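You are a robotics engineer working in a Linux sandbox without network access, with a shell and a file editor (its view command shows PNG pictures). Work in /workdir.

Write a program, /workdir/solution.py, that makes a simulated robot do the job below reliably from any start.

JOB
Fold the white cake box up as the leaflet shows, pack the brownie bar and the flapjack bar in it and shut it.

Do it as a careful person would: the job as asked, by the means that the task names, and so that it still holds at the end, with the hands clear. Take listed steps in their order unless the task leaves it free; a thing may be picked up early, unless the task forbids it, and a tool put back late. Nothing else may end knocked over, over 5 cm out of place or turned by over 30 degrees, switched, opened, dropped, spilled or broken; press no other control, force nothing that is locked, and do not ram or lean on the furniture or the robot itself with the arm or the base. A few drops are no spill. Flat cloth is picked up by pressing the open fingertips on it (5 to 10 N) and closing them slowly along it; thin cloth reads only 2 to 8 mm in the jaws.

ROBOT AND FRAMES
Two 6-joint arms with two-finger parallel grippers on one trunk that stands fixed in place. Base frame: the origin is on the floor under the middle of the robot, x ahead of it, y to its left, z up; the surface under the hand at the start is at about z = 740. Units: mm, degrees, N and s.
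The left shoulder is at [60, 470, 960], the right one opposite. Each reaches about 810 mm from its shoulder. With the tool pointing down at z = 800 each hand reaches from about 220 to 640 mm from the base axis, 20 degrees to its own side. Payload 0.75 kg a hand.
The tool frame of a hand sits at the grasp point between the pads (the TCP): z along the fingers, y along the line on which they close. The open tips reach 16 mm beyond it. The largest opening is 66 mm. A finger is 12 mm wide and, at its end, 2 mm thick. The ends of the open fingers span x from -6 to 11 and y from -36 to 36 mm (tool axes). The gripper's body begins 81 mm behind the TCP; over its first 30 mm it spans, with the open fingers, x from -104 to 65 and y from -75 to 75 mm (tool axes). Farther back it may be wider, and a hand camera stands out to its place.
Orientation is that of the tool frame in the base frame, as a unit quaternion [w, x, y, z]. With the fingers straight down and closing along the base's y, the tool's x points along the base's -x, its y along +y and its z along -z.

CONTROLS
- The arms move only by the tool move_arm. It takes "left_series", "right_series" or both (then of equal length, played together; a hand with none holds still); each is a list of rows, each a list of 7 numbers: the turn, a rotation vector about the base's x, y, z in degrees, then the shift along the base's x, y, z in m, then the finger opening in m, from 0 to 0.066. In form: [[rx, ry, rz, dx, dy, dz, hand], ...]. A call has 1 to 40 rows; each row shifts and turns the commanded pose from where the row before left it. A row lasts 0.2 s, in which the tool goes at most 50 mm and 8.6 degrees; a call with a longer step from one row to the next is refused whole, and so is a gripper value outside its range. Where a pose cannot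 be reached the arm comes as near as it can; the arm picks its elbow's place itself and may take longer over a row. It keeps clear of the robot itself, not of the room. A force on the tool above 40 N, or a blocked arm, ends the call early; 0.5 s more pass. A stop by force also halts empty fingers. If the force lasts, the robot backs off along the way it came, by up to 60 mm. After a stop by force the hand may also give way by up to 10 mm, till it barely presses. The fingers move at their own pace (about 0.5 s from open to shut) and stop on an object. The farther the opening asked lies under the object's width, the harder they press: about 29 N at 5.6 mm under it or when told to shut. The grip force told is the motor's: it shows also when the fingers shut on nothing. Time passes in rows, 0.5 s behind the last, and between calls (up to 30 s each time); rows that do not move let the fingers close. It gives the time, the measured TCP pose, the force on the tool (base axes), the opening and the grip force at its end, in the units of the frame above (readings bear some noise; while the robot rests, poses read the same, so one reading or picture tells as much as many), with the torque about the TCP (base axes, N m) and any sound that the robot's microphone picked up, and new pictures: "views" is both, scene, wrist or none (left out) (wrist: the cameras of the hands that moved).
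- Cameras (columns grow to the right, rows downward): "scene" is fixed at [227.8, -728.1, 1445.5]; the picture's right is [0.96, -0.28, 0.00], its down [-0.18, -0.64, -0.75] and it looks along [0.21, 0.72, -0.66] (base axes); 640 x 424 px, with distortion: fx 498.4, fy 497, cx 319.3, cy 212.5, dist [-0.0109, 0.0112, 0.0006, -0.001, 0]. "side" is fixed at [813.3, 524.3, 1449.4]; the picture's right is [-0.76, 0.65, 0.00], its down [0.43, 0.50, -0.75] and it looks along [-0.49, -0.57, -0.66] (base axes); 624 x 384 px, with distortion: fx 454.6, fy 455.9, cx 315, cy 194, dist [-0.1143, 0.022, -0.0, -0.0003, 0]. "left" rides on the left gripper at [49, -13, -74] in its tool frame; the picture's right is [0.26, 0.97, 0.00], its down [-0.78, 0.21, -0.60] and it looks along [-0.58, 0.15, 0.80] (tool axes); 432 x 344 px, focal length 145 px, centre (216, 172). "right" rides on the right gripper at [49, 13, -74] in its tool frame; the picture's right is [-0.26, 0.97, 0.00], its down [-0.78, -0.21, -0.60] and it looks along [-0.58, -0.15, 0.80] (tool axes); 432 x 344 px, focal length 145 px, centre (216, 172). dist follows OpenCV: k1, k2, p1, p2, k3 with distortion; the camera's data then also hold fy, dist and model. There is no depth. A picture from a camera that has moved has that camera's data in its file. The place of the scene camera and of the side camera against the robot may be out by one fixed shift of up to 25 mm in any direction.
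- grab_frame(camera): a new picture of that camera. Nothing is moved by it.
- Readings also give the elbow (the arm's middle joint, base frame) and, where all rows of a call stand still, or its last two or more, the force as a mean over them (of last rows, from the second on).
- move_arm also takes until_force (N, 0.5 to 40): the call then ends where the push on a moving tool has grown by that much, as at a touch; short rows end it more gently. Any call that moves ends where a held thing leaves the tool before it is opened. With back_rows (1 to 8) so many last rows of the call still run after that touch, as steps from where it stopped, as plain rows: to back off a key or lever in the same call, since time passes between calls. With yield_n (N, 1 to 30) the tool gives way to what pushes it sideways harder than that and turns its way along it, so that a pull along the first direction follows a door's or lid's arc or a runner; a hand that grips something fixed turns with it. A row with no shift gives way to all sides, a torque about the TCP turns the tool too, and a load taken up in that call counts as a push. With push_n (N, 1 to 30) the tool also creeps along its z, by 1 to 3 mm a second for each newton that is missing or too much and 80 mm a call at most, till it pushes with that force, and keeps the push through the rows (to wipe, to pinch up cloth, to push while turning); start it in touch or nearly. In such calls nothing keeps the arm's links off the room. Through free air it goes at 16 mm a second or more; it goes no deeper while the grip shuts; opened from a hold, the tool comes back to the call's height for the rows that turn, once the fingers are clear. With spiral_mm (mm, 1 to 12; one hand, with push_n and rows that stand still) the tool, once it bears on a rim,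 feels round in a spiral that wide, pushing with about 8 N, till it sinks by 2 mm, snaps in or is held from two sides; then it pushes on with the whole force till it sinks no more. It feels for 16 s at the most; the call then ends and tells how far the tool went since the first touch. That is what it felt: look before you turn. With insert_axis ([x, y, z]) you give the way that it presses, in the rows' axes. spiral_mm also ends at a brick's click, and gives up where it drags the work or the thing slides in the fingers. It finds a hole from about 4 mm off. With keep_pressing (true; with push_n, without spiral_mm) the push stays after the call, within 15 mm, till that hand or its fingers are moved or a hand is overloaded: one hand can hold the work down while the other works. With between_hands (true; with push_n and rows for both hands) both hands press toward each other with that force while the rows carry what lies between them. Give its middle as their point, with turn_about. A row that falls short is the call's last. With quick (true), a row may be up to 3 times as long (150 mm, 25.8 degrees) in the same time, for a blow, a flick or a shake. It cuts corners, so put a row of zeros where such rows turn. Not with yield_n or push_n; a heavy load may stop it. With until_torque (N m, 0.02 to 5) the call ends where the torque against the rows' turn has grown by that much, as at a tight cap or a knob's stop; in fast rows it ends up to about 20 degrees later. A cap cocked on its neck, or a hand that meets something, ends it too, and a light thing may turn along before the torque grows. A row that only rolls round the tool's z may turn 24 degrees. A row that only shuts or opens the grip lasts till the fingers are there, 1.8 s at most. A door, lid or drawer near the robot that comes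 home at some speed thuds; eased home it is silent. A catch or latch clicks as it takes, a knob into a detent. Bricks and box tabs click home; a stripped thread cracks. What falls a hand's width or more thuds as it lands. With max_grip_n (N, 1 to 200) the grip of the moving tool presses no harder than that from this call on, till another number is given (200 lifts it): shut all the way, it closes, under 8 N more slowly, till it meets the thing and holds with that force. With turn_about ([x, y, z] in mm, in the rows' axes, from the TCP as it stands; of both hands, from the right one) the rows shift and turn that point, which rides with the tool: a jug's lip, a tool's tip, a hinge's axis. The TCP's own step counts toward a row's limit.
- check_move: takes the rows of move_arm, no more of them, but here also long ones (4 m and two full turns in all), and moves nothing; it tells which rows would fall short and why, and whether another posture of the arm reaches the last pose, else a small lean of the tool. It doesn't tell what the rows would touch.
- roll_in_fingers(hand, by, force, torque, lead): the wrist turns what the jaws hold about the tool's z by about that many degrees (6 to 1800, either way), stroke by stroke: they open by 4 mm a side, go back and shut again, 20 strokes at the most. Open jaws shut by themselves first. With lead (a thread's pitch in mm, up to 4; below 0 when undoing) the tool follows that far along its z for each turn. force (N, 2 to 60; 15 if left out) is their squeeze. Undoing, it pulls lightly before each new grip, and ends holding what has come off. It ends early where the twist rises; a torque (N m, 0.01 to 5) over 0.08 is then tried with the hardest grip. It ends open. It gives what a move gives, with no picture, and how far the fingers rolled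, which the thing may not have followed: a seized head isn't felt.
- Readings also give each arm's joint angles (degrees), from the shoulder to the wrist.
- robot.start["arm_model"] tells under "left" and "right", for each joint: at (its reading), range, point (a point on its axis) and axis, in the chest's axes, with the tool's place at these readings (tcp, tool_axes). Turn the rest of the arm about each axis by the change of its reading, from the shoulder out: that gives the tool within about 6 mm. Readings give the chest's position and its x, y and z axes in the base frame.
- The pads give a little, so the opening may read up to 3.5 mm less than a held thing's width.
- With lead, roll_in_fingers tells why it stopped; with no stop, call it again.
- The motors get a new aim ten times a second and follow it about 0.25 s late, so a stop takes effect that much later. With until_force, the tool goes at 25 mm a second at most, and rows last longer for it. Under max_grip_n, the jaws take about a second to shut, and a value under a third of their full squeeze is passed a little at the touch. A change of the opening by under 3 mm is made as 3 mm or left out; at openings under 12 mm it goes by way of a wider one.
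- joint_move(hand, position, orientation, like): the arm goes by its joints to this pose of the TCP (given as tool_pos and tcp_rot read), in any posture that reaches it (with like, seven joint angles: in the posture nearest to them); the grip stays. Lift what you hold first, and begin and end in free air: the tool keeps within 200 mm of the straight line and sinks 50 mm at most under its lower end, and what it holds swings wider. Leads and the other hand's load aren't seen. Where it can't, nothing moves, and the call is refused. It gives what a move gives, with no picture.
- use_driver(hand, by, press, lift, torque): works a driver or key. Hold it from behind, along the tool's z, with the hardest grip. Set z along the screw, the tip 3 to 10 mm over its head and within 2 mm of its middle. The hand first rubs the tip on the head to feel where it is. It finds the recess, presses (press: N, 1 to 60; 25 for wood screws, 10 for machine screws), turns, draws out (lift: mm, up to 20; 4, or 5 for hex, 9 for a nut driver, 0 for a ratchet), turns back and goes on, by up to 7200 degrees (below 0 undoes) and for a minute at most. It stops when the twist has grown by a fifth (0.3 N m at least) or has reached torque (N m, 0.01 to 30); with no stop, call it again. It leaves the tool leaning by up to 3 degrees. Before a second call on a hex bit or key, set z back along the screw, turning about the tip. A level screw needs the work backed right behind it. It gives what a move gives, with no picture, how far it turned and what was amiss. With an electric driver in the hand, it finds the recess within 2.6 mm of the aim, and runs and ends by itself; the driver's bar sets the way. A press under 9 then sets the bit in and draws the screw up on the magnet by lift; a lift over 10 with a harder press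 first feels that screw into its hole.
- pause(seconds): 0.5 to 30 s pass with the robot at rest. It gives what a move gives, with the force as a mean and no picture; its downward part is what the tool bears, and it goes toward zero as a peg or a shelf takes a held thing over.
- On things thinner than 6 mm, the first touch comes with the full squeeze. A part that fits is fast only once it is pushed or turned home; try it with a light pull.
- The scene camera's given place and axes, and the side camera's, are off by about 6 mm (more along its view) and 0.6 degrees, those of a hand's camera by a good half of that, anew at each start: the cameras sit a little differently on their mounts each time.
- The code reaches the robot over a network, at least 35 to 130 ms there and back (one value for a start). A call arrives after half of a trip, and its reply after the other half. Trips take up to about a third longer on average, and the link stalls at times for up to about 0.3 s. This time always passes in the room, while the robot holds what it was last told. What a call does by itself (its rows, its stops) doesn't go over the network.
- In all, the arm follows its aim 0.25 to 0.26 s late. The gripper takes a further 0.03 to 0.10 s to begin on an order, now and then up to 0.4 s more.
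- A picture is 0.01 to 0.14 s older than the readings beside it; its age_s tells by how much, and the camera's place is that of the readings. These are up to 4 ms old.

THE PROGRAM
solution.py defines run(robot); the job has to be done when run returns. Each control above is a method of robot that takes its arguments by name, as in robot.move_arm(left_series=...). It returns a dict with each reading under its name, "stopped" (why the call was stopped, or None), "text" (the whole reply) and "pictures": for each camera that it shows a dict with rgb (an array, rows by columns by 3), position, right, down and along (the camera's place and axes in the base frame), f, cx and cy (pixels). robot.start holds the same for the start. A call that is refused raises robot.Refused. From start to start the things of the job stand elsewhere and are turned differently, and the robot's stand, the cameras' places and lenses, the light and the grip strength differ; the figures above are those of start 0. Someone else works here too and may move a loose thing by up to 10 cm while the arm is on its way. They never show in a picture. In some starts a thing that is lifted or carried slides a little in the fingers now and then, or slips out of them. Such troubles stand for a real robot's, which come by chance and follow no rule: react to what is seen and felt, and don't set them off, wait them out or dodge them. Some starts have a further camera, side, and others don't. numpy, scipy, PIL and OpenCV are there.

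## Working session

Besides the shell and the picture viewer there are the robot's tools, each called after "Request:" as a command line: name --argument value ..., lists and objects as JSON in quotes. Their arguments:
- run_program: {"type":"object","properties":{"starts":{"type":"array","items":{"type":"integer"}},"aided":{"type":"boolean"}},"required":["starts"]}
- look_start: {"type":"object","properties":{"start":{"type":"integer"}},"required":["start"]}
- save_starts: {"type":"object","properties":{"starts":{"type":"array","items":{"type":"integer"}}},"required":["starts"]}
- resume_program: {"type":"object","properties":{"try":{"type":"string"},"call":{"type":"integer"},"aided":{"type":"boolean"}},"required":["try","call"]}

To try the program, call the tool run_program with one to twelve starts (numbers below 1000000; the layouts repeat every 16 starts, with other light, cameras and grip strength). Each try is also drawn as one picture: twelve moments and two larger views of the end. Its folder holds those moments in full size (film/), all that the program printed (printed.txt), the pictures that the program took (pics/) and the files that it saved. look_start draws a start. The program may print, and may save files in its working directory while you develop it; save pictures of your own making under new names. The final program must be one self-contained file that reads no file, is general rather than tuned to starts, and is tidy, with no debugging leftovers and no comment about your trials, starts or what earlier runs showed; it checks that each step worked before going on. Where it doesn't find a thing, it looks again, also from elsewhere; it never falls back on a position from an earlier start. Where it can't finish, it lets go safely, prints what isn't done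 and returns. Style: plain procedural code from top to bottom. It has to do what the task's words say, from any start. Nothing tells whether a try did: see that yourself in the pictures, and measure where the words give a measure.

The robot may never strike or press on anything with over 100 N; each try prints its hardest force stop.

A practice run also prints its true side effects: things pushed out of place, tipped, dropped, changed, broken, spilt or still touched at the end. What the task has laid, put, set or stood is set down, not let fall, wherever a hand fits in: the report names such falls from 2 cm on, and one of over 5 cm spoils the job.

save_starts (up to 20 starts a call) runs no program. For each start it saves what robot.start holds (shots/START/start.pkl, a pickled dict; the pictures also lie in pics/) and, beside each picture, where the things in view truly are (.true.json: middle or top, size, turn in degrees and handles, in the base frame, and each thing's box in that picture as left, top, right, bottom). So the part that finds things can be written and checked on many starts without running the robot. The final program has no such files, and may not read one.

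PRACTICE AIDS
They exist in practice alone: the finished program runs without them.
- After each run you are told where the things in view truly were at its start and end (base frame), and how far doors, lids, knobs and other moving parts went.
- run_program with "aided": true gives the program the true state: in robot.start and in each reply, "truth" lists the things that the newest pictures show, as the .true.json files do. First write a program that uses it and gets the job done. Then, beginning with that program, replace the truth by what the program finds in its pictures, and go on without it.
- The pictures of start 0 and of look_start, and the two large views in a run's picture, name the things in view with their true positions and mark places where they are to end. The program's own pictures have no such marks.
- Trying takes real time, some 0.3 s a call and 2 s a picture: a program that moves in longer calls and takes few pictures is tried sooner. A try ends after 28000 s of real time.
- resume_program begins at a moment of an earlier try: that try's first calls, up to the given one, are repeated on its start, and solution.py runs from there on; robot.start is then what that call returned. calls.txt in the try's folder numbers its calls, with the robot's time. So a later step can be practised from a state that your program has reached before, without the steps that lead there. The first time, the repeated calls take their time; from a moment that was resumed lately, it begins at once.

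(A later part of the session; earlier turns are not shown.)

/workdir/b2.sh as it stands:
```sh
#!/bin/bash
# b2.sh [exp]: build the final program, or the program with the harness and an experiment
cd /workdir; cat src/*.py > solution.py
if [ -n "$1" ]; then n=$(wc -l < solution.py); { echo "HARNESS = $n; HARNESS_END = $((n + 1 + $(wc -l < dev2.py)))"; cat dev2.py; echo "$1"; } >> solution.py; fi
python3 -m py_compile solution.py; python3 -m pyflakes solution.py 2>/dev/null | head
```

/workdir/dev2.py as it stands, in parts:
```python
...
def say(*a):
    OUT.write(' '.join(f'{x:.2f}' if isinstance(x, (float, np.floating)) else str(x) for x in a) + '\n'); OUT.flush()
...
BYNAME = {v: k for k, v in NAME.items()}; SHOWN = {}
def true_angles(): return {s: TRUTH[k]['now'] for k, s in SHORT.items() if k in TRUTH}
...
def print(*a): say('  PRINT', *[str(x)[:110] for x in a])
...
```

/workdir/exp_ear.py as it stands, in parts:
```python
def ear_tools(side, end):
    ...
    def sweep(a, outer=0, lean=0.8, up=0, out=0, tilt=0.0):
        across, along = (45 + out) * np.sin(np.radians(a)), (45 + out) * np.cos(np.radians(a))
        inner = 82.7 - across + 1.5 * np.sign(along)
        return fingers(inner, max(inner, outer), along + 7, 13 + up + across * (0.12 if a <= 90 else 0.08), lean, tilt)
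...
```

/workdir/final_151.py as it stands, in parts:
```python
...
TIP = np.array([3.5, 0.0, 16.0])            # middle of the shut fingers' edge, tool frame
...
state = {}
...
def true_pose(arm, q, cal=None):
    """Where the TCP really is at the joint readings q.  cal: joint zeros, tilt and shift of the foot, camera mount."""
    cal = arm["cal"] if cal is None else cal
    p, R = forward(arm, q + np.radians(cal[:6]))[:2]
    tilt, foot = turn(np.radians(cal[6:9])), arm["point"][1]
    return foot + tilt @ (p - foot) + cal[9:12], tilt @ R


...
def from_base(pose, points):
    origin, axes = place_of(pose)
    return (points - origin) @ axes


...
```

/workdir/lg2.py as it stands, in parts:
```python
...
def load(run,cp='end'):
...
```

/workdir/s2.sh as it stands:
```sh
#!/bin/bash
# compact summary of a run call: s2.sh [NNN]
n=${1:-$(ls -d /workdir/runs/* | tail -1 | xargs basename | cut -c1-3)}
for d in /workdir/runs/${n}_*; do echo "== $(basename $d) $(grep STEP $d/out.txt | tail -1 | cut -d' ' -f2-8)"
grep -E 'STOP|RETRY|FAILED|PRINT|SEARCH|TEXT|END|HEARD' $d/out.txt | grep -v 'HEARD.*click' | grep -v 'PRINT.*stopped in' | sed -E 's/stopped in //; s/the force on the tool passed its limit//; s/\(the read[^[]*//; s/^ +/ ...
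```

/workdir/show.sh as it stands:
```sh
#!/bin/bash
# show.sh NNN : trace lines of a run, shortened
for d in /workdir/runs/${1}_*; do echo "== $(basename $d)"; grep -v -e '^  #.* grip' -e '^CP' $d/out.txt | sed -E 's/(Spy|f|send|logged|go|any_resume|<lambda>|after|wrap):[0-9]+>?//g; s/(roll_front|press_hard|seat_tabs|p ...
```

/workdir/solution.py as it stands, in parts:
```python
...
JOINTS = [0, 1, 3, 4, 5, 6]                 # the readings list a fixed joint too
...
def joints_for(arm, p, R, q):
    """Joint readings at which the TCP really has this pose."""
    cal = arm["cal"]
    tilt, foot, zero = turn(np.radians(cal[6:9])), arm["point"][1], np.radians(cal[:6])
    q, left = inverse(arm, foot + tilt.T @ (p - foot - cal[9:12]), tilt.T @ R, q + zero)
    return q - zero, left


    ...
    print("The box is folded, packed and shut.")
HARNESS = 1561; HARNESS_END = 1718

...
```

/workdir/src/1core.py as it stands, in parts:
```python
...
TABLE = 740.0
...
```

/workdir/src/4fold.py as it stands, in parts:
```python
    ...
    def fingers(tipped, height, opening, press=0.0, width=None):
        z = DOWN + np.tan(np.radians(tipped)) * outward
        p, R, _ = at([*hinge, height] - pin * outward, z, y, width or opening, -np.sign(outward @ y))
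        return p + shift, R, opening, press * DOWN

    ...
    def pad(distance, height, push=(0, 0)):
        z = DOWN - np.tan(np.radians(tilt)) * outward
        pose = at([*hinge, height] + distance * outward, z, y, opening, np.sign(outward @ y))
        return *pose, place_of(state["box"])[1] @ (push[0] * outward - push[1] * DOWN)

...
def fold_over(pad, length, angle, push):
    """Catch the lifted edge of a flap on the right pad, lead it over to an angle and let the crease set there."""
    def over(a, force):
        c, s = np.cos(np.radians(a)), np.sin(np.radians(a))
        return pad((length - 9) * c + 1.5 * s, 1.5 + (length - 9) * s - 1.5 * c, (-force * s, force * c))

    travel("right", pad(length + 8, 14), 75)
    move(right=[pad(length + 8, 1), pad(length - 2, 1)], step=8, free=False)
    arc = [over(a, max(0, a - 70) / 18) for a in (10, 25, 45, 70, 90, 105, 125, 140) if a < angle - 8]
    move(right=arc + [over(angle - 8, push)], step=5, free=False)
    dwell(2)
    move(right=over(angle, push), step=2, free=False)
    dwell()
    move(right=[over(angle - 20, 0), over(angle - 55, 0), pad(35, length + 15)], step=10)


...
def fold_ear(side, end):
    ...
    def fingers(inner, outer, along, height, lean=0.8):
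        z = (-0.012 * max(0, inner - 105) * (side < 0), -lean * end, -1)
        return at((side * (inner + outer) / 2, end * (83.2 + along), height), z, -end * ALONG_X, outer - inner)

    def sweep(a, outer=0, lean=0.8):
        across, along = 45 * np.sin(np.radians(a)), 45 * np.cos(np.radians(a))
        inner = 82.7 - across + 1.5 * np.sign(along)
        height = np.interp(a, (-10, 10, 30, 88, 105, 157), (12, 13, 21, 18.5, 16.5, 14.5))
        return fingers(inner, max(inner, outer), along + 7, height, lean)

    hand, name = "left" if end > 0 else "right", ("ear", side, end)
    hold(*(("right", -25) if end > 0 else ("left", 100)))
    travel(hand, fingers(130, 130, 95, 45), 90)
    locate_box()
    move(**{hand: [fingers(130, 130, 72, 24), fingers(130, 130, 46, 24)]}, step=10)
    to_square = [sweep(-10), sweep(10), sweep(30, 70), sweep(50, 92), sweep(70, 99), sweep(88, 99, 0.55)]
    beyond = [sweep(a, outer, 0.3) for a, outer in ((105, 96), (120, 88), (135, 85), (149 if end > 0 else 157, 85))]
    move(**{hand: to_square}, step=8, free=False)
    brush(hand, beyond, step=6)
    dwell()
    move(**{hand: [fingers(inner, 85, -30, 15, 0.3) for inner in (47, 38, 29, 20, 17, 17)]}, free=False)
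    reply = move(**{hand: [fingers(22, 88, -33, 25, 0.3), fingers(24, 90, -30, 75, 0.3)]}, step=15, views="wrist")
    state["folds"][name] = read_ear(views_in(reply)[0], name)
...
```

```bash
cd /workdir; ./s2.sh 159; for d in runs/159_*; do grep EAR $d/out.txt | sed 's/  EAR//' | tr '\n' '|'; echo; done
```

```text
== 159_start200 29 shut ok call 611 t=1194 cpu=2
RETRY bring_blank 1
END RS=90 LS=90 RFE=90 LFE=90 RBE=92 LBE=94 FW=90 WT=92 IW=88 BW=42 LID=93 RW=94 LW=98 LF=86 [-0. 16. 12.] [  0. -46.  12.]
== 159_start201 29 shut ok call 609 t=1168 cpu=2
RETRY bring_blank 1
STOP 321 roll_front:1289>brush:291 row 2 (left hand): the held thing left the tool; the commanded pose is now the measu [ 2. -2.  1.] [-4. -5.  3.]
END RS=90 LS=91 RFE=90 LFE=90 RBE=91 LBE=93 FW=90 WT=93 IW=88 BW=88 LID=92 RW=94 LW=95 LF=86 [ 0. 18. 12.] [ -0. -45.  12.]
== 159_start202 29 shut ok call 588 t=1136 cpu=2
STOP 298 roll_front:1289>brush:291 row 2 (left hand): the held thing left the tool; the commanded pose is now the measu [ 4. -4.  2.] [ 0. -0.  3.]
END RS=90 LS=91 RFE=90 LFE=90 RBE=91 LBE=95 FW=90 WT=94 IW=86 BW=42 LID=93 RW=95 LW=96 LF=85 [ 2. 20. 12.] [ -2. -43.  12.]
== 159_start203 29 shut ok call 611 t=1168 cpu=2
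RETRY bring_blank 1
STOP 318 roll_front:1289>brush:291 row 2 (left hand): the held thing left the tool; the commanded pose is now the measu [ 4. -4.  1.] [-2. -3.  2.]
STOP 324 roll_front:1289>brush:291 row 2 (left hand): the held thing left the tool; the commanded pose is now the measu [-3.  3.  1.] [-2. -3.  3.]
STOP 390 lift_flap:1092>bear:276>shift_aim:268 row 4 (right hand): the held thing left the tool; the commanded pose is now the meas [-4. -2. -0.] [-4.
END RS=90 LS=91 RFE=90 LFE=90 RBE=90 LBE=94 FW=90 WT=94 IW=86 BW=41 LID=93 RW=94 LW=96 LF=86 [-1. 20. 12.] [  3. -42.  12.]
== 159_start204 29 shut ok call 608 t=1218 cpu=2
RETRY bring_blank 1
STOP 320 roll_front:1289>brush:291 row 2 (left hand): the held thing left the tool; the commanded pose is now the measu [-10.  11.   0.] [0. 0. 3.]
STOP 325 roll_front:1289>brush:291 row 2 (left hand): the held thing left the tool; the commanded pose is now the measu [-8.  8.  1.] [1. 2. 1.]
END RS=90 LS=91 RFE=90 LFE=90 RBE=91 LBE=95 FW=90 WT=95 IW=86 BW=42 LID=92 RW=94 LW=97 LF=86 [ 3. 18. 12.] [  1. -42.  12.]
== 159_start205 29 shut ok call 628 t=1217 cpu=2
RETRY bring_blank 1
STOP 332 roll_front:1289>brush:291 row 2 (left hand): the held thing left the tool; the commanded pose is now the measu [-6.  5.  0.] [-2. -1.  3.]
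END RS=91 LS=90 RFE=90 LFE=90 RBE=90 LBE=94 FW=90 WT=90 IW=89 BW=41 LID=92 RW=95 LW=96 LF=87 [-2. 19. 12.] [ -0. -43.  12.]
== 159_start206 29 shut ok call 594 t=1130 cpu=2
RETRY bring_blank 1
STOP 318 roll_front:1289>brush:291 row 2 (left hand): the held thing left the tool; the commanded pose is now the measu [-3.  4.  0.] [ 0. -1.  4.]
END RS=90 LS=91 RFE=90 LFE=90 RBE=91 LBE=94 FW=90 WT=92 IW=88 BW=42 LID=92 RW=94 LW=96 LF=87 [ 1. 19. 12.] [ -1. -43.  12.]
== 159_start207 29 shut ok call 599 t=1197 cpu=2
STOP 406 lift_flap:1092>bear:276>shift_aim:268 row 4 (right hand): the held thing left the tool; the commanded pose is now the meas [-2. -1. -1.] [-4.
END RS=91 LS=90 RFE=90 LFE=90 RBE=90 LBE=93 FW=90 WT=94 IW=86 BW=42 LID=93 RW=93 LW=96 LF=86 [-3. 21. 12.] [ -2. -40.  12.]
== 159_start208 29 shut ok call 651 t=1237 cpu=2
RETRY bring_blank 1
RETRY lift_flap RW 1
RETRY fold_flap RW 1
RETRY fold_flap RW 2
RETRY fold_flap RW 3
END RS=90 LS=91 RFE=90 LFE=90 RBE=92 LBE=93 FW=90 WT=90 IW=90 BW=42 LID=92 RW=95 LW=92 LF=88 [ 3. 23. 12.] [ -1. -41.  12.]
== 159_start209 29 shut ok call 672 t=1258 cpu=2
RETRY bring_blank 1
STOP 314 roll_front:1289>brush:291 row 2 (left hand): the held thing left the tool; the commanded pose is now the measu [ 9. -9.  4.] [-4. -3.  1.]
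STOP 338 roll_front:1293>seat_tabs:1262>grip:298 row 1 (left hand):  at 40 N [ 6. -7.  1.] [-0.  2.  1.]
SEARCH [389.1 -22.1   2.3] -> [389.1 -26.1   2.3]
RETRY roll_front 1
RETRY lift_flap RW 1
STOP 477 lift_flap:1092>bear:276>shift_aim:268 row 4 (right hand): the held thing left the tool; the commanded pose is now the meas [1. 0. 1.] [-8. -8
END RS=90 LS=90 RFE=90 LFE=90 RBE=92 LBE=94 FW=90 WT=93 IW=86 BW=40 LID=92 RW=92 LW=92 LF=88 [-1. 21. 12.] [  2. -39.  12.]
== 159_start210 29 shut ok call 639 t=1210 cpu=2
RETRY bring_blank 1
STOP 321 roll_front:1292>pinch_wall:1224 row 1 (right hand):  at 40 N [-8. 10.  0.] [1. 1. 0.]
SEARCH [394.6 -13.4   1.1] -> [398.6 -17.4   1.1]
RETRY roll_front 1
END RS=90 LS=91 RFE=90 LFE=90 RBE=92 LBE=96 FW=90 WT=93 IW=86 BW=41 LID=92 RW=95 LW=96 LF=88 [ 3. 23. 12.] [ -0. -40.  12.]
== 159_start211 29 shut ok call 623 t=1198 cpu=2
RETRY bring_blank 1
STOP 332 roll_front:1289>brush:291 row 2 (left hand): the held thing left the tool; the commanded pose is now the measu [  9. -10.   3.] [-5. -4.  2.]
END RS=90 LS=90 RFE=90 LFE=90 RBE=91 LBE=94 FW=90 WT=92 IW=87 BW=41 LID=92 RW=94 LW=96 LF=87 [-3. 20. 12.] [ -5. -43.  12.]
 LBE 91 16:94/-0.1 31:92/-1.7 86:91/-0.3| RBE 94 18:82/-0.1 30:83/-1.2 84:86/-0.5| LFE 87 17:87/0.0 32:87/0.0 88:87/0.0| RFE 90 16:86/0.0 31:86/0.0 88:89/0.0|  HEARD 337 click, click roll_front:1293>seat_tabs:1258>grip:298|
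 LBE 90 16:91/-0.1 32:88/-1.5 84:87/-0.2| RBE 91 14:90/-0.0 28:90/-0.8 85:90/-0.2| LFE 91 14:91/0.0 29:91/0.0 86:92/-0.0| RFE 90 17:90/-0.0 31:90/-0.0 88:91/-0.0|  HEARD 343 click, click roll_front:1293>seat_tabs:1257>press_down:284>shift_aim:268|
 LBE 94 10:96/-0.1 27:96/-1.3 86:92/-1.1| RBE 93 20:82/-0.1 33:83/-1.1 86:86/-0.4| LFE 92 6:92/-0.0 30:92/-0.0 82:92/-0.0| RFE 90 18:85/0.0 32:85/0.0 88:88/0.0|  HEARD 318 click, click roll_front:1293>seat_tabs:1256|
 LBE 91 15:92/-0.0 32:90/-1.8 86:88/-0.2| RBE 92 15:90/-0.1 29:90/-0.6 86:90/-0.4| LFE 90 15:91/-0.0 29:91/-0.0 87:92/-0.0| RFE 90 17:90/-0.0 30:91/-0.0 90:92/-0.0|  HEARD 342 click, click roll_front:1293>seat_tabs:1256|
 LBE 94 11:92/-0.1 30:91/-1.3 85:91/-0.2| RBE 92 14:91/-0.1 27:90/-1.4 84:90/-0.5| LFE 92 -2:92/-0.0 28:92/-0.0 84:92/-0.0| RFE 88 19:86/0.0 32:86/0.0 90:89/0.0|  HEARD 345 click, click roll_front:1293>seat_tabs:1257>press_down:284>shift_aim:268|
 LBE 91 14:91/-0.0 32:89/-1.7 85:89/-0.3| RBE 92 21:81/-0.1 32:84/-0.8 87:87/-0.3| LFE 87 18:87/-0.0 35:85/-0.0 88:88/-0.0| RFE 91 14:91/0.0 29:91/0.0 89:91/0.0|  HEARD 352 click, click roll_front:1293>seat_tabs:1258>grip:298|
 LBE 94 11:93/-0.1 29:92/-1.0 85:92/-0.2| RBE 92 16:87/-0.1 30:87/-1.3 86:88/-0.5| LFE 92 1:92/-0.0 27:92/-0.0 85:92/-0.0| RFE 90 19:86/0.0 34:86/0.0 91:86/0.0|  HEARD 333 click, click roll_front:1293>seat_tabs:1256|
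 LBE 92 15:90/-0.1 31:90/-1.7 84:90/-0.2| RBE 92 19:84/-0.2 30:85/-1.0 85:88/-0.5| LFE 90 13:90/0.0 29:91/0.0 88:92/0.0| RFE 91 14:91/-0.0 29:91/-0.0 88:91/-0.0|  HEARD 328 click, click roll_front:1293>seat_tabs:1257>press_down:284>shift_aim:268|
 LBE 94 16:91/-0.0 32:89/-1.2 85:88/-0.2| RBE 90 15:90/-0.2 28:90/-0.9 86:91/-0.3| LFE 92 -4:92/-0.0 29:92/0.0 89:92/0.0| RFE 90 18:90/0.0 32:90/0.0 88:91/0.0|  HEARD 322 click, click roll_front:1293>seat_tabs:1261>stroke_down:1235>grip:298|
 LBE 88 18:88/-0.1 31:88/-1.8 85:87/-0.3| RBE 90 17:90/-0.1 29:88/-1.8 88:88/-0.6| LFE 89 15:89/0.0 30:90/0.0 87:90/0.0| RFE 89 17:89/0.0 31:90/0.0 92:90/0.0|  HEARD 333 click, click roll_front:1293>seat_tabs:1256|  SEARCH [389.1 -22.1   2.3] -> [389.1 -26.1   2.3]|
 LBE 94 12:95/-0.0 27:95/-0.5 86:92/-1.1| RBE 93 19:82/-0.1 32:83/-1.2 85:85/-0.2| LFE 89 -5:89/0.0 30:89/0.0 87:89/0.0| RFE 91 17:86/0.0 31:87/0.0 87:89/0.0|  SEARCH [394.6 -13.4   1.1] -> [398.6 -17.4   1.1]|  HEARD 368 click, click roll_front:1293>seat_tabs:1256|
 LBE 90 17:90/-0.0 32:89/-1.8 87:88/-0.2| RBE 93 19:82/-0.1 32:83/-0.2 87:87/-0.2| LFE 89 17:89/-0.0 32:89/-0.0 87:88/-0.0| RFE 89 12:91/0.0 27:91/0.0 86:91/0.0|  HEARD 354 click, click roll_front:1293>seat_tabs:1256|
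```

```bash
cd /workdir; for s in 202 204 206 208 210 201; do echo == $s; awk '/STEP 11 /,/STEP 13 /' runs/159_start$s/out.txt | cut -c1-130; done; for s in 209 210; do echo == $s; awk '/STEP 16 /,/STEP 17 /' runs/159_start$s/out.txt | cut -c1-170; done;  awk '/STEP 22 /,/STEP 23 /' runs/159_start208/out.txt | cut -c1-170
```

```text
== 202
STEP 11 move_on FW ok call 212 t=462 cpu=1 peak 23 l move_on:1356>place_box:1344>draw_box:1331>hold:1046>press_down:284>shift_aim:
  #216 located [393.6 -12.   -0. ] dbox [-2.6 -3.   0. ] bare 0.004 | 
  #226 located [394.8 -12.1   0.1] dbox [-3.8 -2.9 -0.1] bare 0.008 | LS=92 RBE=86 LBE=91
  EAR LFE 92 6:92/-0.0 30:92/-0.0 82:92/-0.0
  #234 ear LFE 100/98
STEP 12 fold_ear 1 1 ok call 235 t=504 cpu=1 peak 26 r fold_ear:1170>hold:1046>press_down:284>shift_aim:268 | LFE=98
  #239 located [395.1 -12.3   0.2] dbox [-3.1 -3.7 -0.2] bare 0.003 | 
  EAR RFE 90 18:85/0.0 32:85/0.0 88:88/0.0
  #247 ear RFE 90/89
STEP 13 fold_ear -1 1 ok call 248 t=531 cpu=1 peak 25 r fold_ear:1176 | RFE=89 LFE=93
== 204
STEP 11 move_on FW ok call 235 t=516 cpu=1 peak 26 l move_on:1356>place_box:1344>draw_box:1331>hold:1046>press_down:284>shift_aim:
  #239 located [389.3 -14.5  -2.3] dbox [ 1.7 -1.5  0.3] bare 0.002 | 
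  #249 located [388.3 -15.3  -2.2] dbox [ 1.7 -0.7  0.2] bare 0.013 | RBE=88
  EAR LFE 92 -2:92/-0.0 28:92/-0.0 84:92/-0.0
  #257 ear LFE 95/96
STEP 12 fold_ear 1 1 ok call 258 t=560 cpu=1 peak 27 r fold_ear:1180 | LFE=96
  #262 located [388.2 -15.9  -2.3] dbox [ 0.8 -1.1  0.3] bare 0.000 | 
  EAR RFE 88 19:86/0.0 32:86/0.0 90:89/0.0
  #270 ear RFE 85/89
STEP 13 fold_ear -1 1 ok call 271 t=587 cpu=1 peak 27 r fold_ear:1176 | RFE=89 LFE=90
== 206
STEP 11 move_on FW ok call 226 t=466 cpu=1 peak 23 l move_on:1356>place_box:1344>draw_box:1331>hold:1046>press_down:284>shift_aim:
  #230 located [393.3 -13.3  -0.9] dbox [1.7 4.3 0.9] bare 0.002 | 
  #240 located [395.4 -12.   -0.9] dbox [ 1.6  4.  -0.1] bare 0.005 | LS=92 RBE=87 LBE=88
  EAR LFE 92 1:92/-0.0 27:92/-0.0 85:92/-0.0
  #248 ear LFE 90/90
STEP 12 fold_ear 1 1 ok call 249 t=509 cpu=1 peak 25 l fold_ear:1179 | LFE=90
  #253 located [395.3 -12.6  -1.1] dbox [1.7 4.6 0.1] bare 0.000 | 
  EAR RFE 90 19:86/0.0 34:86/0.0 91:86/0.0
  #261 ear RFE 90/89
STEP 13 fold_ear -1 1 ok call 262 t=535 cpu=1 peak 25 r fold_ear:1177>brush:291 | RFE=89 RBE=85
== 208
STEP 11 move_on FW ok call 215 t=451 cpu=1 peak 24 l move_on:1356>place_box:1344>draw_box:1331>hold:1046>press_down:284>shift_aim:
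  #219 located [387.2 -13.4   0.8] dbox [4.8 0.4 0.2] bare 0.004 | 
  #229 located [387.5 -12.3   0.9] dbox [4.5 0.3 0.1] bare 0.003 | RBE=89 LBE=90
  EAR LFE 92 -4:92/-0.0 29:92/0.0 89:92/0.0
  #237 ear LFE 90/90
STEP 12 fold_ear 1 1 ok call 238 t=495 cpu=1 peak 26 r fold_ear:1170>hold:1046>press_down:284>shift_aim:268 | LFE=90
  #242 located [387.7 -12.9   0.5] dbox [4.3 0.9 0.5] bare 0.006 | 
  EAR RFE 90 18:90/0.0 32:90/0.0 88:91/0.0
  #250 ear RFE 85/88
STEP 13 fold_ear -1 1 ok call 251 t=522 cpu=1 peak 25 r fold_ear:1177>brush:291 | RFE=88
== 210
STEP 11 move_on FW ok call 227 t=478 cpu=1 peak 25 l move_on:1356>place_box:1344>draw_box:1331>hold:1046>press_down:284>shift_aim:
  #231 located [390.8 -14.6   1.1] dbox [-5.8  3.6 -0.1] bare 0.005 | 
  #240 located [393.5 -12.1   1. ] dbox [-5.5  4.1 -0. ] bare 0.011 | RBE=87
  EAR LFE 89 -5:89/0.0 30:89/0.0 87:89/0.0
  #248 ear LFE 85/89
STEP 12 fold_ear 1 1 ok call 249 t=520 cpu=1 peak 26 r fold_ear:1177>brush:291 | LFE=89
  #253 located [393.6 -12.1   1.1] dbox [-5.6  4.1 -0.1] bare 0.003 | 
  EAR RFE 91 17:86/0.0 31:87/0.0 87:89/0.0
  #261 ear RFE 85/87
STEP 13 fold_ear -1 1 ok call 262 t=546 cpu=1 peak 26 r fold_ear:1178>dwell:303 | RFE=87 RBE=85
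== 201
STEP 11 move_on FW ok call 237 t=496 cpu=1 peak 21 l move_on:1356>place_box:1344>draw_box:1331>hold:1046>press_down:284>shift_aim:
  #241 located [387.9  -4.8   1.3] dbox [ 8.1 -2.2 -0.3] bare 0.002 | 
  #251 located [388.6  -4.1   1.3] dbox [ 8.4 -2.9 -0.3] bare 0.016 | RBE=86 LBE=89
  EAR LFE 91 14:91/0.0 29:91/0.0 86:92/-0.0
  #259 ear LFE 90/89
STEP 12 fold_ear 1 1 ok call 260 t=538 cpu=1 peak 27 r fold_ear:1170>hold:1046>press_down:284>shift_aim:268 | LFE=89
  #264 located [388.5  -4.2   1.1] dbox [ 7.5 -2.8 -0.1] bare 0.003 | 
  EAR RFE 90 17:90/-0.0 31:90/-0.0 88:91/-0.0
  #272 ear RFE 85/88
STEP 13 fold_ear -1 1 ok call 273 t=564 cpu=0 peak 26 r fold_ear:1177>brush:291 | RFE=88
== 209
STEP 16 raise_front ok call 302 t=600 cpu=1 peak 26 r raise_front:1208 | 
  STOP 314 roll_front:1289>brush:291 stopped in row 2 (left hand): the held thing left the tool; the commanded pose is now the measu [ 9. -9.  4.] [-4. -3.  1.]
  #320 grip pinch_wall:1223 19.60 28.60
  #324 grip pinch_wall:1223 11.20 33.20
  HEARD 333 click, click roll_front:1293>seat_tabs:1256
  #337 grip seat_tabs:1258 8.50 24.00
  STOP 338 roll_front:1293>seat_tabs:1262>grip:298 stopped in row 1 (left hand): the force on the tool passed its limit at 40 N (the readings are  [ 6. -7.  1.] [-0.  2. 
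  PRINT Cut short in logged: stopped in row 1 (left hand): the force on the tool passed its limit at 40 N (the readings are from after the 
  #347 grip back_off:1529 0.00 25.70
  SEARCH [389.1 -22.1   2.3] -> [389.1 -26.1   2.3]
  RETRY roll_front 1
  #355 located [389.1 -24.2   2.2] dbox [-1.1  0.2 -0.2] bare 0.003 FW 85/90 WT 83/94 IW 89/85 | RFE=90 FW=90 WT=94 IW=85
  #359 located [389.6 -24.1   2. ] dbox [-1.6  0.1 -0. ] bare 0.000 | RS=90 LS=90
  #377 grip pinch_wall:1223 8.80 12.10
  #390 grip seat_tabs:1258 8.80 12.50
  #400 located [391.  -22.7   1.5] dbox [-1.  -0.3 -0.5] bare 0.003 FW 85/90 WT 83/95 IW 89/85 | RBE=83
STEP 17 roll_front ok call 401 t=769 cpu=3 peak 36 r roll_front:1293>seat_tabs:1258>grip:298 | 
== 210
STEP 16 raise_front ok call 302 t=609 cpu=1 peak 26 r raise_front:1205 | 
  #316 grip pinch_wall:1223 19.50 22.10
  #320 grip pinch_wall:1223 16.10 23.40
  STOP 321 roll_front:1292>pinch_wall:1224 stopped in row 1 (right hand): the force on the tool passed its limit at 40 N (the readings are [-8. 10.  0.] [1. 1. 0.]
  PRINT Cut short in logged: stopped in row 1 (right hand): the force on the tool passed its limit at 40 N (the readings are from after the
  #330 grip back_off:1529 0.00 0.10
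  SEARCH [394.6 -13.4   1.1] -> [398.6 -17.4   1.1]
  RETRY roll_front 1
  #338 located [397.6 -16.1   1.7] dbox [-5.6  4.1  0.3] bare 0.001 FW 85/90 WT 86/70 IW 90/108 | RFE=90 FW=90 WT=70 IW=108
  #342 located [397.7 -15.7   1.7] dbox [-5.7  3.7  0.3] bare 0.000 | 
  #360 grip pinch_wall:1223 8.40 20.90
  HEARD 368 click, click roll_front:1293>seat_tabs:1256
  #372 grip seat_tabs:1258 9.30 4.20
  #382 located [401.1 -16.6   1.6] dbox [-5.1  4.6  0.4] bare 0.000 FW 86/90 WT 86/95 IW 90/85 | LBE=94 WT=95 IW=85
STEP 17 roll_front ok call 383 t=745 cpu=3 peak 35 r roll_front:1293>seat_tabs:1262>grip:298 | 
STEP 22 raise_back ok call 461 t=871 cpu=1 peak 29 l raise_back:1397>hold:1046>press_down:284>shift_aim:268 | 
  #464 located [401.2 108.8   0.6] dbox [4.8 1.2 0.4] bare 0.000 RW 18/21 | 
  #474 located [401.6 110.2   0.3] dbox [ 4.4 -0.2  0.7] bare 0.000 RW 18/22 | WT=91
  RETRY fold_flap RW 1
  #477 located [401.5 110.3   0.3] dbox [ 4.5 -0.3  0.7] bare 0.000 RW 18/22 | 
  #487 located [401.6 110.3   0.3] dbox [ 4.4 -0.3  0.7] bare 0.000 RW 18/22 | 
  RETRY fold_flap RW 2
  #490 located [401.7 110.4   0.3] dbox [ 4.3 -0.4  0.7] bare 0.000 RW 18/22 | 
  #500 located [401.7 110.1   0.4] dbox [ 4.3 -0.1  0.6] bare 0.010 RW 18/22 | 
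  RETRY fold_flap RW 3
  #503 located [401.7 110.2   0.3] dbox [ 4.3 -0.2  0.7] bare 0.005 RW 18/22 | 
  #513 located [400.9 109.3   0.7] dbox [5.1 0.7 0.3] bare 0.000 RW 102/96 | RW=96
STEP 23 fold_flap RW ok call 514 t=973 cpu=2 peak 26 l fold_flap:1143>fold_over:1124 | 
```

```bash
cd /workdir; cat > t35.py <<'EOF'
import pickle, numpy as np, cv2, sys
exec(open('final_151.py').read()); np.set_printoptions(precision=1, suppress=True)
rows = []
for run, lo, hi in (('159_start210', 239, 244), ('159_start208', 228, 233), ('159_start201', 250, 255)):
    n, d = pickle.load(open(f'runs/{run}/cp_12.pkl', 'rb')); state.update(d); ims = []
    for c, r, q, box, folds, w in pickle.load(open(f'runs/{run}/log.pkl', 'rb')):
        if lo <= c <= hi and 'left' in r['pictures']:
            p, R = true_pose(state['left'], q['left']); print(run, c, from_base(box, p + R @ TIP), r.get('left_wrist_force'), r.get('left_width'))
            ims.append(np.asarray(r['pictures']['left']['rgb'], 'u1')[:240, 40:400, ::-1])
    rows.append(np.hstack(ims[:4]))
cv2.imwrite('v/m.png', cv2.resize((255 * (np.vstack(rows) / 255.) ** .7).astype('u1'), None, fx=1.25, fy=1.25))
EOF
python3 t35.py
```

```text
159_start210 239 [125.6 177.7  44.4] None None
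159_start210 242 [128.5 131.1  21.7] [13.7, 5.3, -2.2] 0.0
159_start210 243 [ 95.2 141.9  23.4] [14.1, -6.8, -8.5] 7.8
159_start210 244 [ 71.2 125.8  24. ] [-12.5, 10.2, 3.3] 59.8
159_start208 228 [127.3 177.9  44.1] None None
159_start208 231 [127.7 131.3  22.5] [16.8, 4.6, -1.3] 0.0
159_start208 232 [ 92.9 140.8  21.7] [14.4, -7.2, -9.1] 7.9
159_start208 233 [ 71.2 125.4  23. ] [-14.5, 11.6, 4.5] 59.8
159_start201 250 [125.9 178.4  42.8] None None
159_start201 253 [131.  130.4  22.7] [16.3, -6.7, -9.3] 0.0
159_start201 254 [ 81.2 131.5  18.7] [15.5, -5.0, -10.2] 8.0
159_start201 255 [ 71.3 126.6  25.7] [-14.4, 10.9, 5.1] 59.8
```

View /workdir/v/m.png

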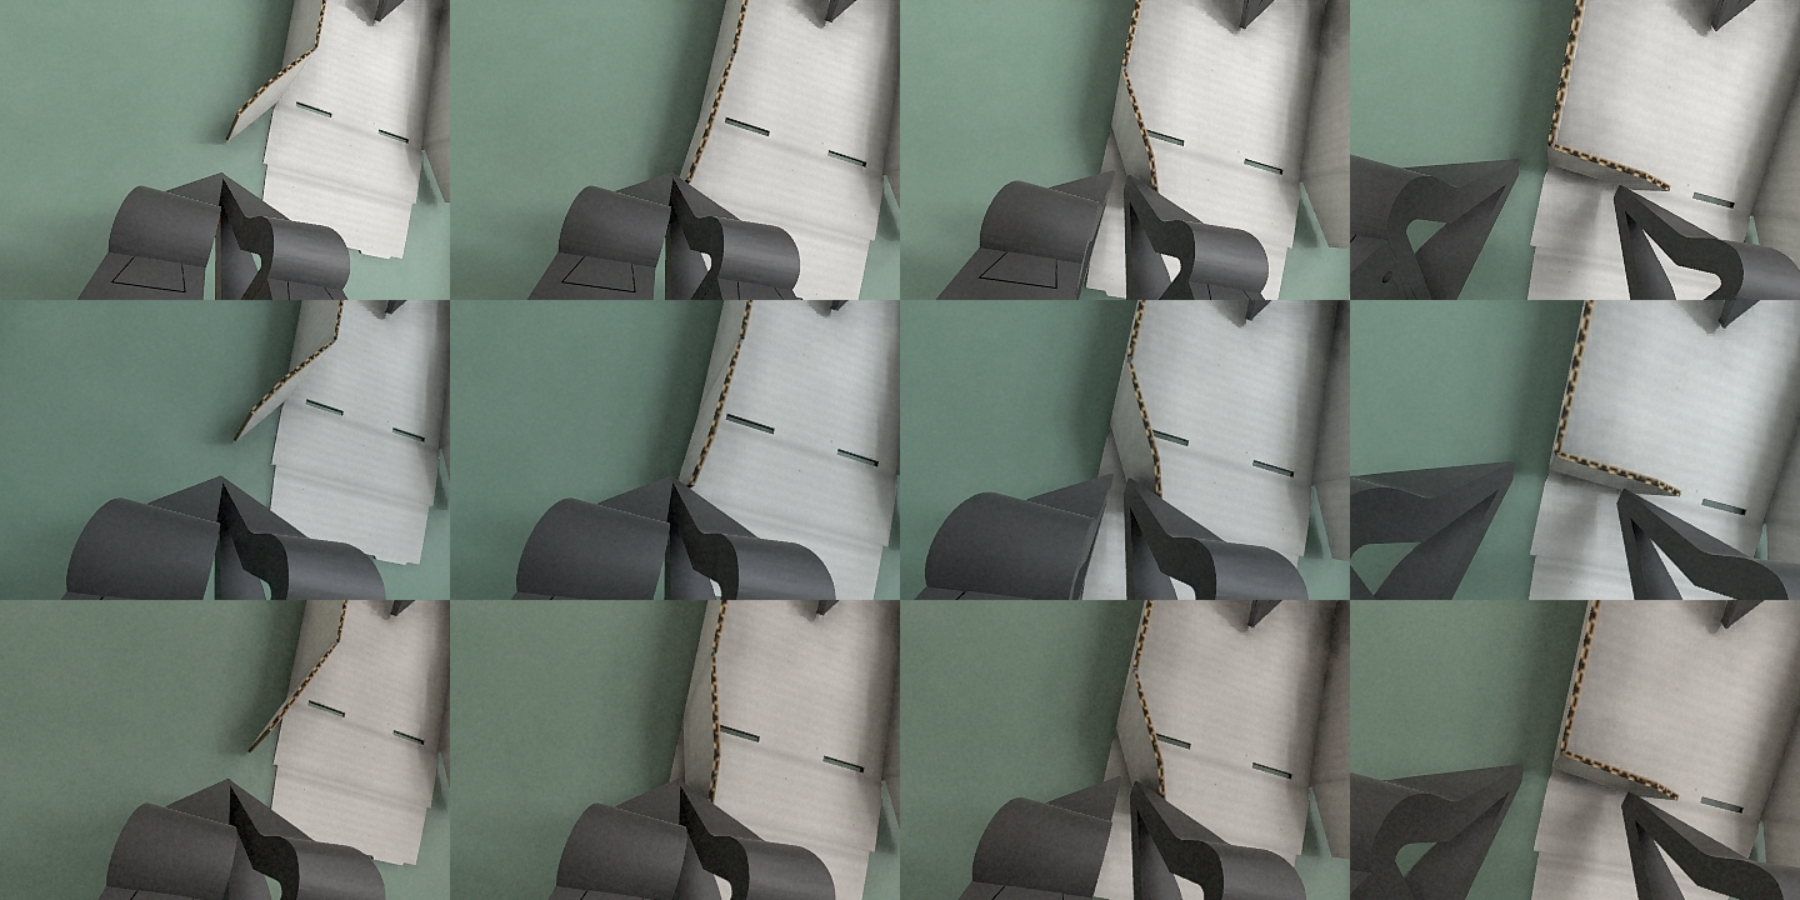

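```bash
cd /workdir; cat > t36.py <<'EOF'
import pickle, numpy as np, cv2, sys
exec(open('solution.py').read().split('HARNESS =')[0]); np.set_printoptions(precision=1, suppress=True, linewidth=200)
exec(open('exp_ear.py').read())
for run, lo in (('159_start210', 242), ('159_start208', 231), ('159_start201', 253)):
    n, d = pickle.load(open(f'runs/{run}/cp_12.pkl', 'rb')); state.update(d)
    L = {c: (r, q, box) for c, r, q, box, folds, w in pickle.load(open(f'runs/{run}/log.pkl', 'rb'))}
    state['box'] = L[lo][2]; fingers, sweep = ear_tools(1, 1); arm = state['left']
    q0 = L[lo][1]['left']; print(run, state['box'], 'start', np.degrees(q0), 't', L[lo][0]['t'], L[lo+1][0]['t'], L[lo+2][0]['t'])
    for c, pose in ((lo, sweep(10, up=-1)), (lo + 1, sweep(30, 70, up=5.3))):
        q = np.radians(np.array(L[c][0]['left_joint angles'])[JOINTS]); want = joints_for(arm, *pose[:2], q)[0]
        print('  ', np.degrees(q), np.degrees(q - want), L[c][0]['text'][:200].replace('\n', ' | '))
EOF
python3 t36.py; sed -n 238,246p runs/159_start210/calls.txt
```

```text
159_start210 [393.5 -12.1   1. ] start [25.4 49.6 77.1 47.1 49.7 82.7] t 502.3 503.5 505.6
   [26.2 43.  91.7 57.3 42.  71.3] [-1.5 -0.7 -1.1 -0.1 -0.4 -0. ] t: 502.3 | left_tool_pos: [473.4, 141.6, 771.6] | left_tcp_rot: [-0.232, -0.658, 0.677, -0.237] | left_wrist_force: [13.7, 5.3, -2.2] | left_ft_torque: [-0.09, 0.17, -0.19] | left_width: 0.0 | left_grip_force: 17
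   [28.9 41.9 94.  58.6 41.5 71.5] [-0.1  0.2 -0.8  0.7 -0.1 -0.3] t: 503.5 | left_tool_pos: [450.1, 125.6, 772.4] | left_tcp_rot: [-0.243, -0.652, 0.682, -0.227] | left_wrist_force: [14.1, -6.8, -8.5] | left_ft_torque: [-0.02, 0.13, -0.25] | left_width: 7.8 | left_grip_force: 0
159_start208 [387.5 -12.3   0.9] start [25.9 48.9 78.8 48.4 45.8 85.3] t 477.2 478.9 481.0
   [27.1 42.5 93.1 58.1 37.7 74.6] [-1.3 -0.6 -0.7  0.3 -0.7 -0.4] t: 477.2 | left_tool_pos: [476.0, 140.4, 768.5] | left_tcp_rot: [0.215, 0.687, -0.652, 0.24] | left_wrist_force: [16.8, 4.6, -1.3] | left_ft_torque: [-0.14, 0.21, -0.25] | left_width: 0.0 | left_grip_force: 26.3 | 
   [29.8 41.5 95.1 59.2 37.2 75.4] [ 0.1  0.3 -0.8  0.9 -0.4 -0.2] t: 478.9 | left_tool_pos: [454.9, 124.8, 769.7] | left_tcp_rot: [0.225, 0.684, -0.654, 0.232] | left_wrist_force: [14.4, -7.2, -9.1] | left_ft_torque: [-0.03, 0.26, -0.25] | left_width: 7.9 | left_grip_force: 0.0
159_start201 [388.6  -4.1   1.3] start [23.7 47.8 80.6 54.9 43.1 78.8] t 520.9 522.0 524.0
   [26.  41.9 95.1 65.4 36.9 67.4] [-0.1 -0.3 -0.5  0.9  0.1 -0.7] t: 520.9 | left_tool_pos: [481.4, 143.5, 772.9] | left_tcp_rot: [0.222, 0.685, -0.64, 0.27] | left_wrist_force: [16.3, -6.7, -9.3] | left_ft_torque: [-0.1, 0.25, -0.28] | left_width: 0.0 | left_grip_force: 22.3 | l
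   [27.1 40.2 96.9 65.7 36.2 68.6] [-0.2  0.  -0.7  0.6  0.2 -0. ] t: 522.0 | left_tool_pos: [471.5, 138.3, 780.0] | left_tcp_rot: [0.223, 0.688, -0.636, 0.268] | left_wrist_force: [15.5, -5.0, -10.2] | left_ft_torque: [-0.1, 0.23, -0.32] | left_width: 8.0 | left_grip_force: 0.2
238 497.5 s grab_frame
239 497.6 s grab_frame
240 497.8 s grab_frame
241 499.9 s move_arm
242 502.3 s move_arm
243 503.5 s move_arm
244 505.6 s move_arm
245 508.2 s move_arm
246 515.8 s pause
```

```bash
cd /workdir; ./b2.sh "def run(robot):
    plain = G['move']
    def move(*a, **k):
        import sys
        f = sys._getframe(1)
        if f.f_code.co_name == 'fold_over' and isinstance(k['right'], list):
            for w in k['right']:
                r = plain(**{**k, 'right': w, 'views': 'wrist'}); p, R = true_pose(state['right'], state['right']['q']); h = state['right']['width'] / 2
                say('RW %.0f' % true_angles()['RW'], *[from_base(state['box'], p + R @ (TIP + [0, s * h, 0])).round() for s in (1, -1)], 'miss', miss_of('right').round(), r['right_wrist_force'], dbox())
            return r
        return plain(*a, **k)
    G['move'] = move
    go(robot, ('159_start208', 22), last=23)"; python3 - <<'EOF'
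import pickle
for c, r, q, box, folds, w in pickle.load(open('/workdir/runs/159_start208/log.pkl', 'rb')):
    if 461 < c < 480: print(c, list(r['pictures']), w[-50:])
EOF
sed -n 461,475p runs/159_start208/calls.txt | tr '\n' ';'
```

```text
462 ['scene'] fold_flap:1135>locate_box:814>look:781
463 ['left'] fold_flap:1135>locate_box:814>look:781
464 ['right'] fold_flap:1135>locate_box:814>look:781
472 ['scene'] fold_flap:1148>locate_box:814>look:781
473 ['left'] fold_flap:1148>locate_box:814>look:781
474 ['right'] fold_flap:1148>locate_box:814>look:781
475 ['scene'] fold_flap:1135>locate_box:814>look:781
476 ['left'] fold_flap:1135>locate_box:814>look:781
477 ['right'] fold_flap:1135>locate_box:814>look:781
461 870.7 s grab_frame;462 870.8 s grab_frame;463 870.9 s grab_frame;464 871.0 s grab_frame;465 879.4 s move_arm;466 881.0 s move_arm;467 886.3 s move_arm;468 888.9 s pause;469 890.3 s move_arm;470 897.9 s pause;471 900.7 s move_arm;472 900.8 s grab_frame;473 900.9 s grab_frame;474 901.1 s grab_frame;475 901.3 s grab_frame;
```

Request:
resume_program --try "159_start208" --call 461 --aided true

```text
start 208: the program ran to its end; ended at 911 s after 25 calls; force stops 0; side effects: cake box lid is still touched; picture: runs/160_start208/film.png
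truly, at the start (base frame, mm): white cake box middle [415.0, -59.0, 741.0], turned -161.0 degrees; brownie bar middle [340.0, 301.0, 749.0], turned -92.0 degrees; white cake box inside top [415.0, -60.0, 743.0], turned -161.0 degrees; flapjack bar middle [527.0, 154.0, 749.0], turned -102.0 degrees; white cake box right side middle [312.0, -94.0, 741.0], turned to -0.0 degrees (shut 90.0, open 0.0); white cake box right front ear middle [276.0, 13.0, 741.0], turned to -0.0 degrees (shut 90.0, open 0.0); white cake box front wall middle [378.0, 49.0, 741.0], turned to -0.0 degrees (shut 90.0, open 0.0); white cake box right back ear middle [349.0, -200.0, 741.0], turned to 0.0 degrees (shut 90.0, open 0.0); white cake box back wall middle [452.0, -166.0, 741.0], turned to -0.0 degrees (shut 90.0, open 0.0); white cake box wall top middle [368.0, 77.0, 741.0], turned to -0.0 degrees (shut 90.0, open 0.0); white cake box inner wall middle [358.0, 105.0, 741.0], turned to -0.0 degrees (shut 90.0, open 0.0); white cake box left side middle [517.0, -23.0, 741.0], turned to -0.0 degrees (shut 90.0, open 0.0); white cake box left front ear middle [480.0, 83.0, 741.0], turned to -0.0 degrees (shut 90.0, open 0.0); white cake box left back ear middle [553.0, -130.0, 741.0], turned to 0.0 degrees (shut 90.0, open 0.0); white cake box right lid wing middle [396.0, -303.0, 741.0], turned to 0.0 degrees (shut 90.0, open 0.0); white cake box lid middle [487.0, -268.0, 741.0], turned to 0.0 degrees (shut 90.0, open 0.0)
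truly, at the end (base frame, mm): white cake box middle [406.0, 110.0, 742.0], turned -179.0 degrees; brownie bar middle [340.0, 301.0, 749.0], turned -92.0 degrees; white cake box inside top [406.0, 108.0, 743.0], turned -179.0 degrees; flapjack bar middle [465.0, 314.0, 749.0], turned -90.0 degrees; white cake box lid middle [409.0, -111.0, 741.0], turned to 0.0 degrees (shut 90.0, open 0.0); white cake box back wall middle [407.0, -3.0, 741.0], turned to 0.0 degrees (shut 90.0, open 0.0); white cake box right lid wing middle [332.0, -116.0, 762.0], turned to 91.2 degrees (shut 90.0, open 0.0); white cake box right back ear middle [355.0, 28.0, 768.0], turned to 93.9 degrees (shut 90.0, open 0.0); white cake box left back ear middle [459.0, 29.0, 767.0], turned to 93.5 degrees (shut 90.0, open 0.0); white cake box left lid wing middle [505.0, -114.0, 748.0], turned to 19.7 degrees (shut 90.0, open 0.0); white cake box lid flap middle [410.0, -213.0, 749.0], turned to 19.5 degrees (shut 90.0, open 0.0); white cake box right side middle [325.0, 109.0, 768.0], turned to 89.9 degrees (shut 90.0, open 0.0); white cake box left side middle [487.0, 111.0, 768.0], turned to 91.4 degrees (shut 90.0, open 0.0); white cake box inner wall middle [405.0, 190.0, 768.0], turned to 87.8 degrees (shut 90.0, open 0.0); white cake box wall top middle [405.0, 193.0, 795.0], turned to 91.4 degrees (shut 90.0, open 0.0); white cake box front wall middle [405.0, 197.0, 768.0], turned to 89.5 degrees (shut 90.0, open 0.0)
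truly, parts that move: white cake box right side turns from 90 (shut) to 0 (open) degrees: -0 at the start, -0 to 153 on the way, 89.9 at the end; white cake box right front ear turns from 90 (shut) to 0 (open) degrees: -0 at the start, -52.4 to 148.9 on the way, 89.6 at the end; white cake box front wall turns from 90 (shut) to 0 (open) degrees: -0 at the start, -0.1 to 90.6 on the way, 89.5 at the end; white cake box right back ear turns from 90 (shut) to 0 (open) degrees: 0 at the start, -52.3 to 158.6 on the way, 93.9 at the end; white cake box back wall turns from 90 (shut) to 0 (open) degrees: -0 at the start, -1.7 to 90.6 on the way, 0 at the end; white cake box wall top turns from 90 (shut) to 0 (open) degrees: -0 at the start, -0.3 to 94.3 on the way, 91.4 at the end; white cake box inner wall turns from 90 (shut) to 0 (open) degrees: -0 at the start, -0 to 131.1 on the way, 87.8 at the end; white cake box left side turns from 90 (shut) to 0 (open) degrees: -0 at the start, -0 to 158.5 on the way, 91.4 at the end
```

```bash
cd /workdir; ./show.sh 160 200 | head -40
```

```text
== 160_start208
  #464 located [401.3 108.8   0.6] dbox [4.7 1.2 0.4] bare 0.000 RW 19/21 | RS=90 LS=91 RBE=94 LBE=94 FW=90 WT=92 IW=88 RW=21 LW=20 LF=20
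RW 21 [ -68. -269.    7.] [-133. -269.    3.] miss [-3. -1.  1.] [-4.6, -6.9, 5.5] dbox [4.7 1.2 0.4]
RW 21 [ -60. -267.    8.] [-125. -270.    3.] miss [-5. -1.  1.] [-6.6, -8.7, 4.4] dbox [4.7 1.2 0.4]
RW 22 [ -53. -267.   12.] [-118. -270.    7.] miss [-5. -0.  0.] [-2.3, -1.1, -10.2] dbox [4.7 1.2 0.4]
RW 34 [ -49. -266.   20.] [-114. -270.   15.] miss [-4. -0. -1.] [3.7, 6.4, -10.3] dbox [4.7 1.2 0.4]
RW 36 [ -49. -265.   29.] [-115. -267.   26.] miss [-11.   2.  -1.] [-3.0, -1.0, -10.3] dbox [4.7 1.2 0.4]
RW 48 [ -42. -264.   37.] [-108. -267.   34.] miss [-17.   2.  -3.] [-14.5, -11.1, 2.9] dbox [4.7 1.2 0.4]
RW 74 [ -25. -262.   42.] [ -91. -264.   39.] miss [-12.   5.  -0.] [-12.7, -11.4, 3.5] dbox [4.7 1.2 0.4]
RW 92 [ -11. -261.   44.] [ -77. -264.   40.] miss [-8.  5.  2.] [-12.9, -8.5, 4.5] dbox [4.7 1.2 0.4]
RW 114 [   2. -262.   40.] [ -63. -265.   35.] miss [-6.  4.  3.] [-11.6, -6.2, 6.5] dbox [4.7 1.2 0.4]
RW 134 [  13. -263.   33.] [ -53. -266.   28.] miss [-3.  4.  2.] [-11.9, -8.7, 6.6] dbox [4.7 1.2 0.4]
RW 142 [  15. -266.   29.] [ -51. -266.   24.] miss [-3.  2.  1.] [-9.8, -6.3, 7.7] dbox [4.7 1.2 0.4]
RW 123 [   6. -265.   34.] [ -60. -263.   31.] miss [-7.  4.  2.] [8.2, 9.4, -7.7] dbox [4.7 1.2 0.4]
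RW 97 [  -9. -267.   43.] [ -75. -267.   38.] miss [-2.  1.  0.] [9.7, 9.7, -7.7] dbox [4.7 1.2 0.4]
RW 91 [ -47. -268.   68.] [-112. -268.   62.] miss [-0. -0.  2.] [9.4, 10.1, -7.2] dbox [4.7 1.2 0.4]
  #485 located [401.  109.6   0.6] dbox [5.  0.4 0.4] bare 0.000 RW 97/91 | RW=91
STEP 23 fold_flap RW ok call 486 t=910 cpu=1 peak 26 l fold_flap:1143>fold_over:1126 | 
END RS=90 LS=91 RBE=94 LBE=94 FW=90 WT=91 IW=88 BW=0 LID=0 RW=91 LW=20 LF=20 [-63. 192.   9.] [ 63. 203.   9.]
```

```bash
cd /workdir; python3 - <<'EOF'
def sub(f, a, b):
    s = open(f).read(); assert s.count(a) == 1, (f, a, s.count(a)); open(f, 'w').write(s.replace(a, b))
sub('src/4fold.py', '''    """Catch the lifted edge of a flap on the right pad, lead it over to an angle and let the crease set there."""
''', '''    """Catch the lifted edge of a flap on the right pad, lead it over to an angle and let the crease set there.

    A stiff crease holds the finger back, so its tip keeps well under the edge till the flap is upright."""
''')
sub('src/4fold.py', '''        return pad((length - 9) * c + 1.5 * s, 1.5 + (length - 9) * s - 1.5 * c, (-force * s, force * c))
''', '''        height = (1.5 + (length - 9) * s - 1.5 * c) * np.interp(a, (70, 105), (0.8, 1))
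        return pad((length - 9) * c + 1.5 * s, height, (-force * s, force * min(c, 0)))
''')
sub('src/4fold.py', '''    arc = [over(a, max(0, a - 70) / 18) for a in (10, 25, 45, 70, 90, 105, 125, 140) if a < angle - 8]
''', '''    arc = [over(a, min(push, 4 + state["attempt"])) for a in (10, 25, 45, 70, 90, 105, 125, 140) if a < angle - 8]
''')
sub('src/4fold.py', '''        return fingers(inner, max(inner, outer), along + 7, height, lean)
''', '''        return fingers(inner, max(inner, outer), along + np.interp(a, (-10, 30), (10, 7)), height, lean)
''')
sub('src/4fold.py', '''    hand, name = "left" if end > 0 else "right", ("ear", side, end)
''', '''    hand, name, wide = "left" if end > 0 else "right", ("ear", side, end), 135 if side > 0 else 130
''')
sub('src/4fold.py', '''fingers(130, 130, 95, 45), 90)''', '''fingers(wide, wide, 95, 45), 90)''')
sub('src/4fold.py', '''[fingers(130, 130, 72, 24), fingers(130, 130, 46, 24)]''', '''[fingers(wide, wide, 72, 24), fingers(wide, wide, 44 - 2 * side, 24)]''')
EOF
cat >> dev2.py <<'EOF'
def split_folds():
    plain = G['move']
    def move(*a, **k):
        import sys
        f = sys._getframe(1)
        while f.f_code.co_name == 'move': f = f.f_back
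        if f.f_code.co_name == 'fold_over' and isinstance(k['right'], list) and len(k['right']) > 4:
            name = f.f_back.f_locals['name']; L = f.f_locals['length']; out = []
            for part in (k['right'][:2], k['right'][2:3], k['right'][3:4], k['right'][4:]):
                r = plain(**{**k, 'right': part, 'views': 'wrist'}); p, R = true_pose(state['right'], state['right']['q']); h = state['right']['width'] / 2
                low = min((p + R @ (TIP + [0, s * h, 0]))[2] for s in (1, -1)) - TABLE; t = true_angles()[BYNAME[name]]
                out.append(f'{t:.0f}/{1.5 + L * np.sin(np.radians(t)) - low:.0f}')
            say('  FOLD', BYNAME[name], *out); return r
        return plain(*a, **k)
    G['move'] = move
EOF
./b2.sh "def run(robot):
    split_folds(); go(robot, ('159_start208', 22), last=25)"
```

```text
(no output)
```

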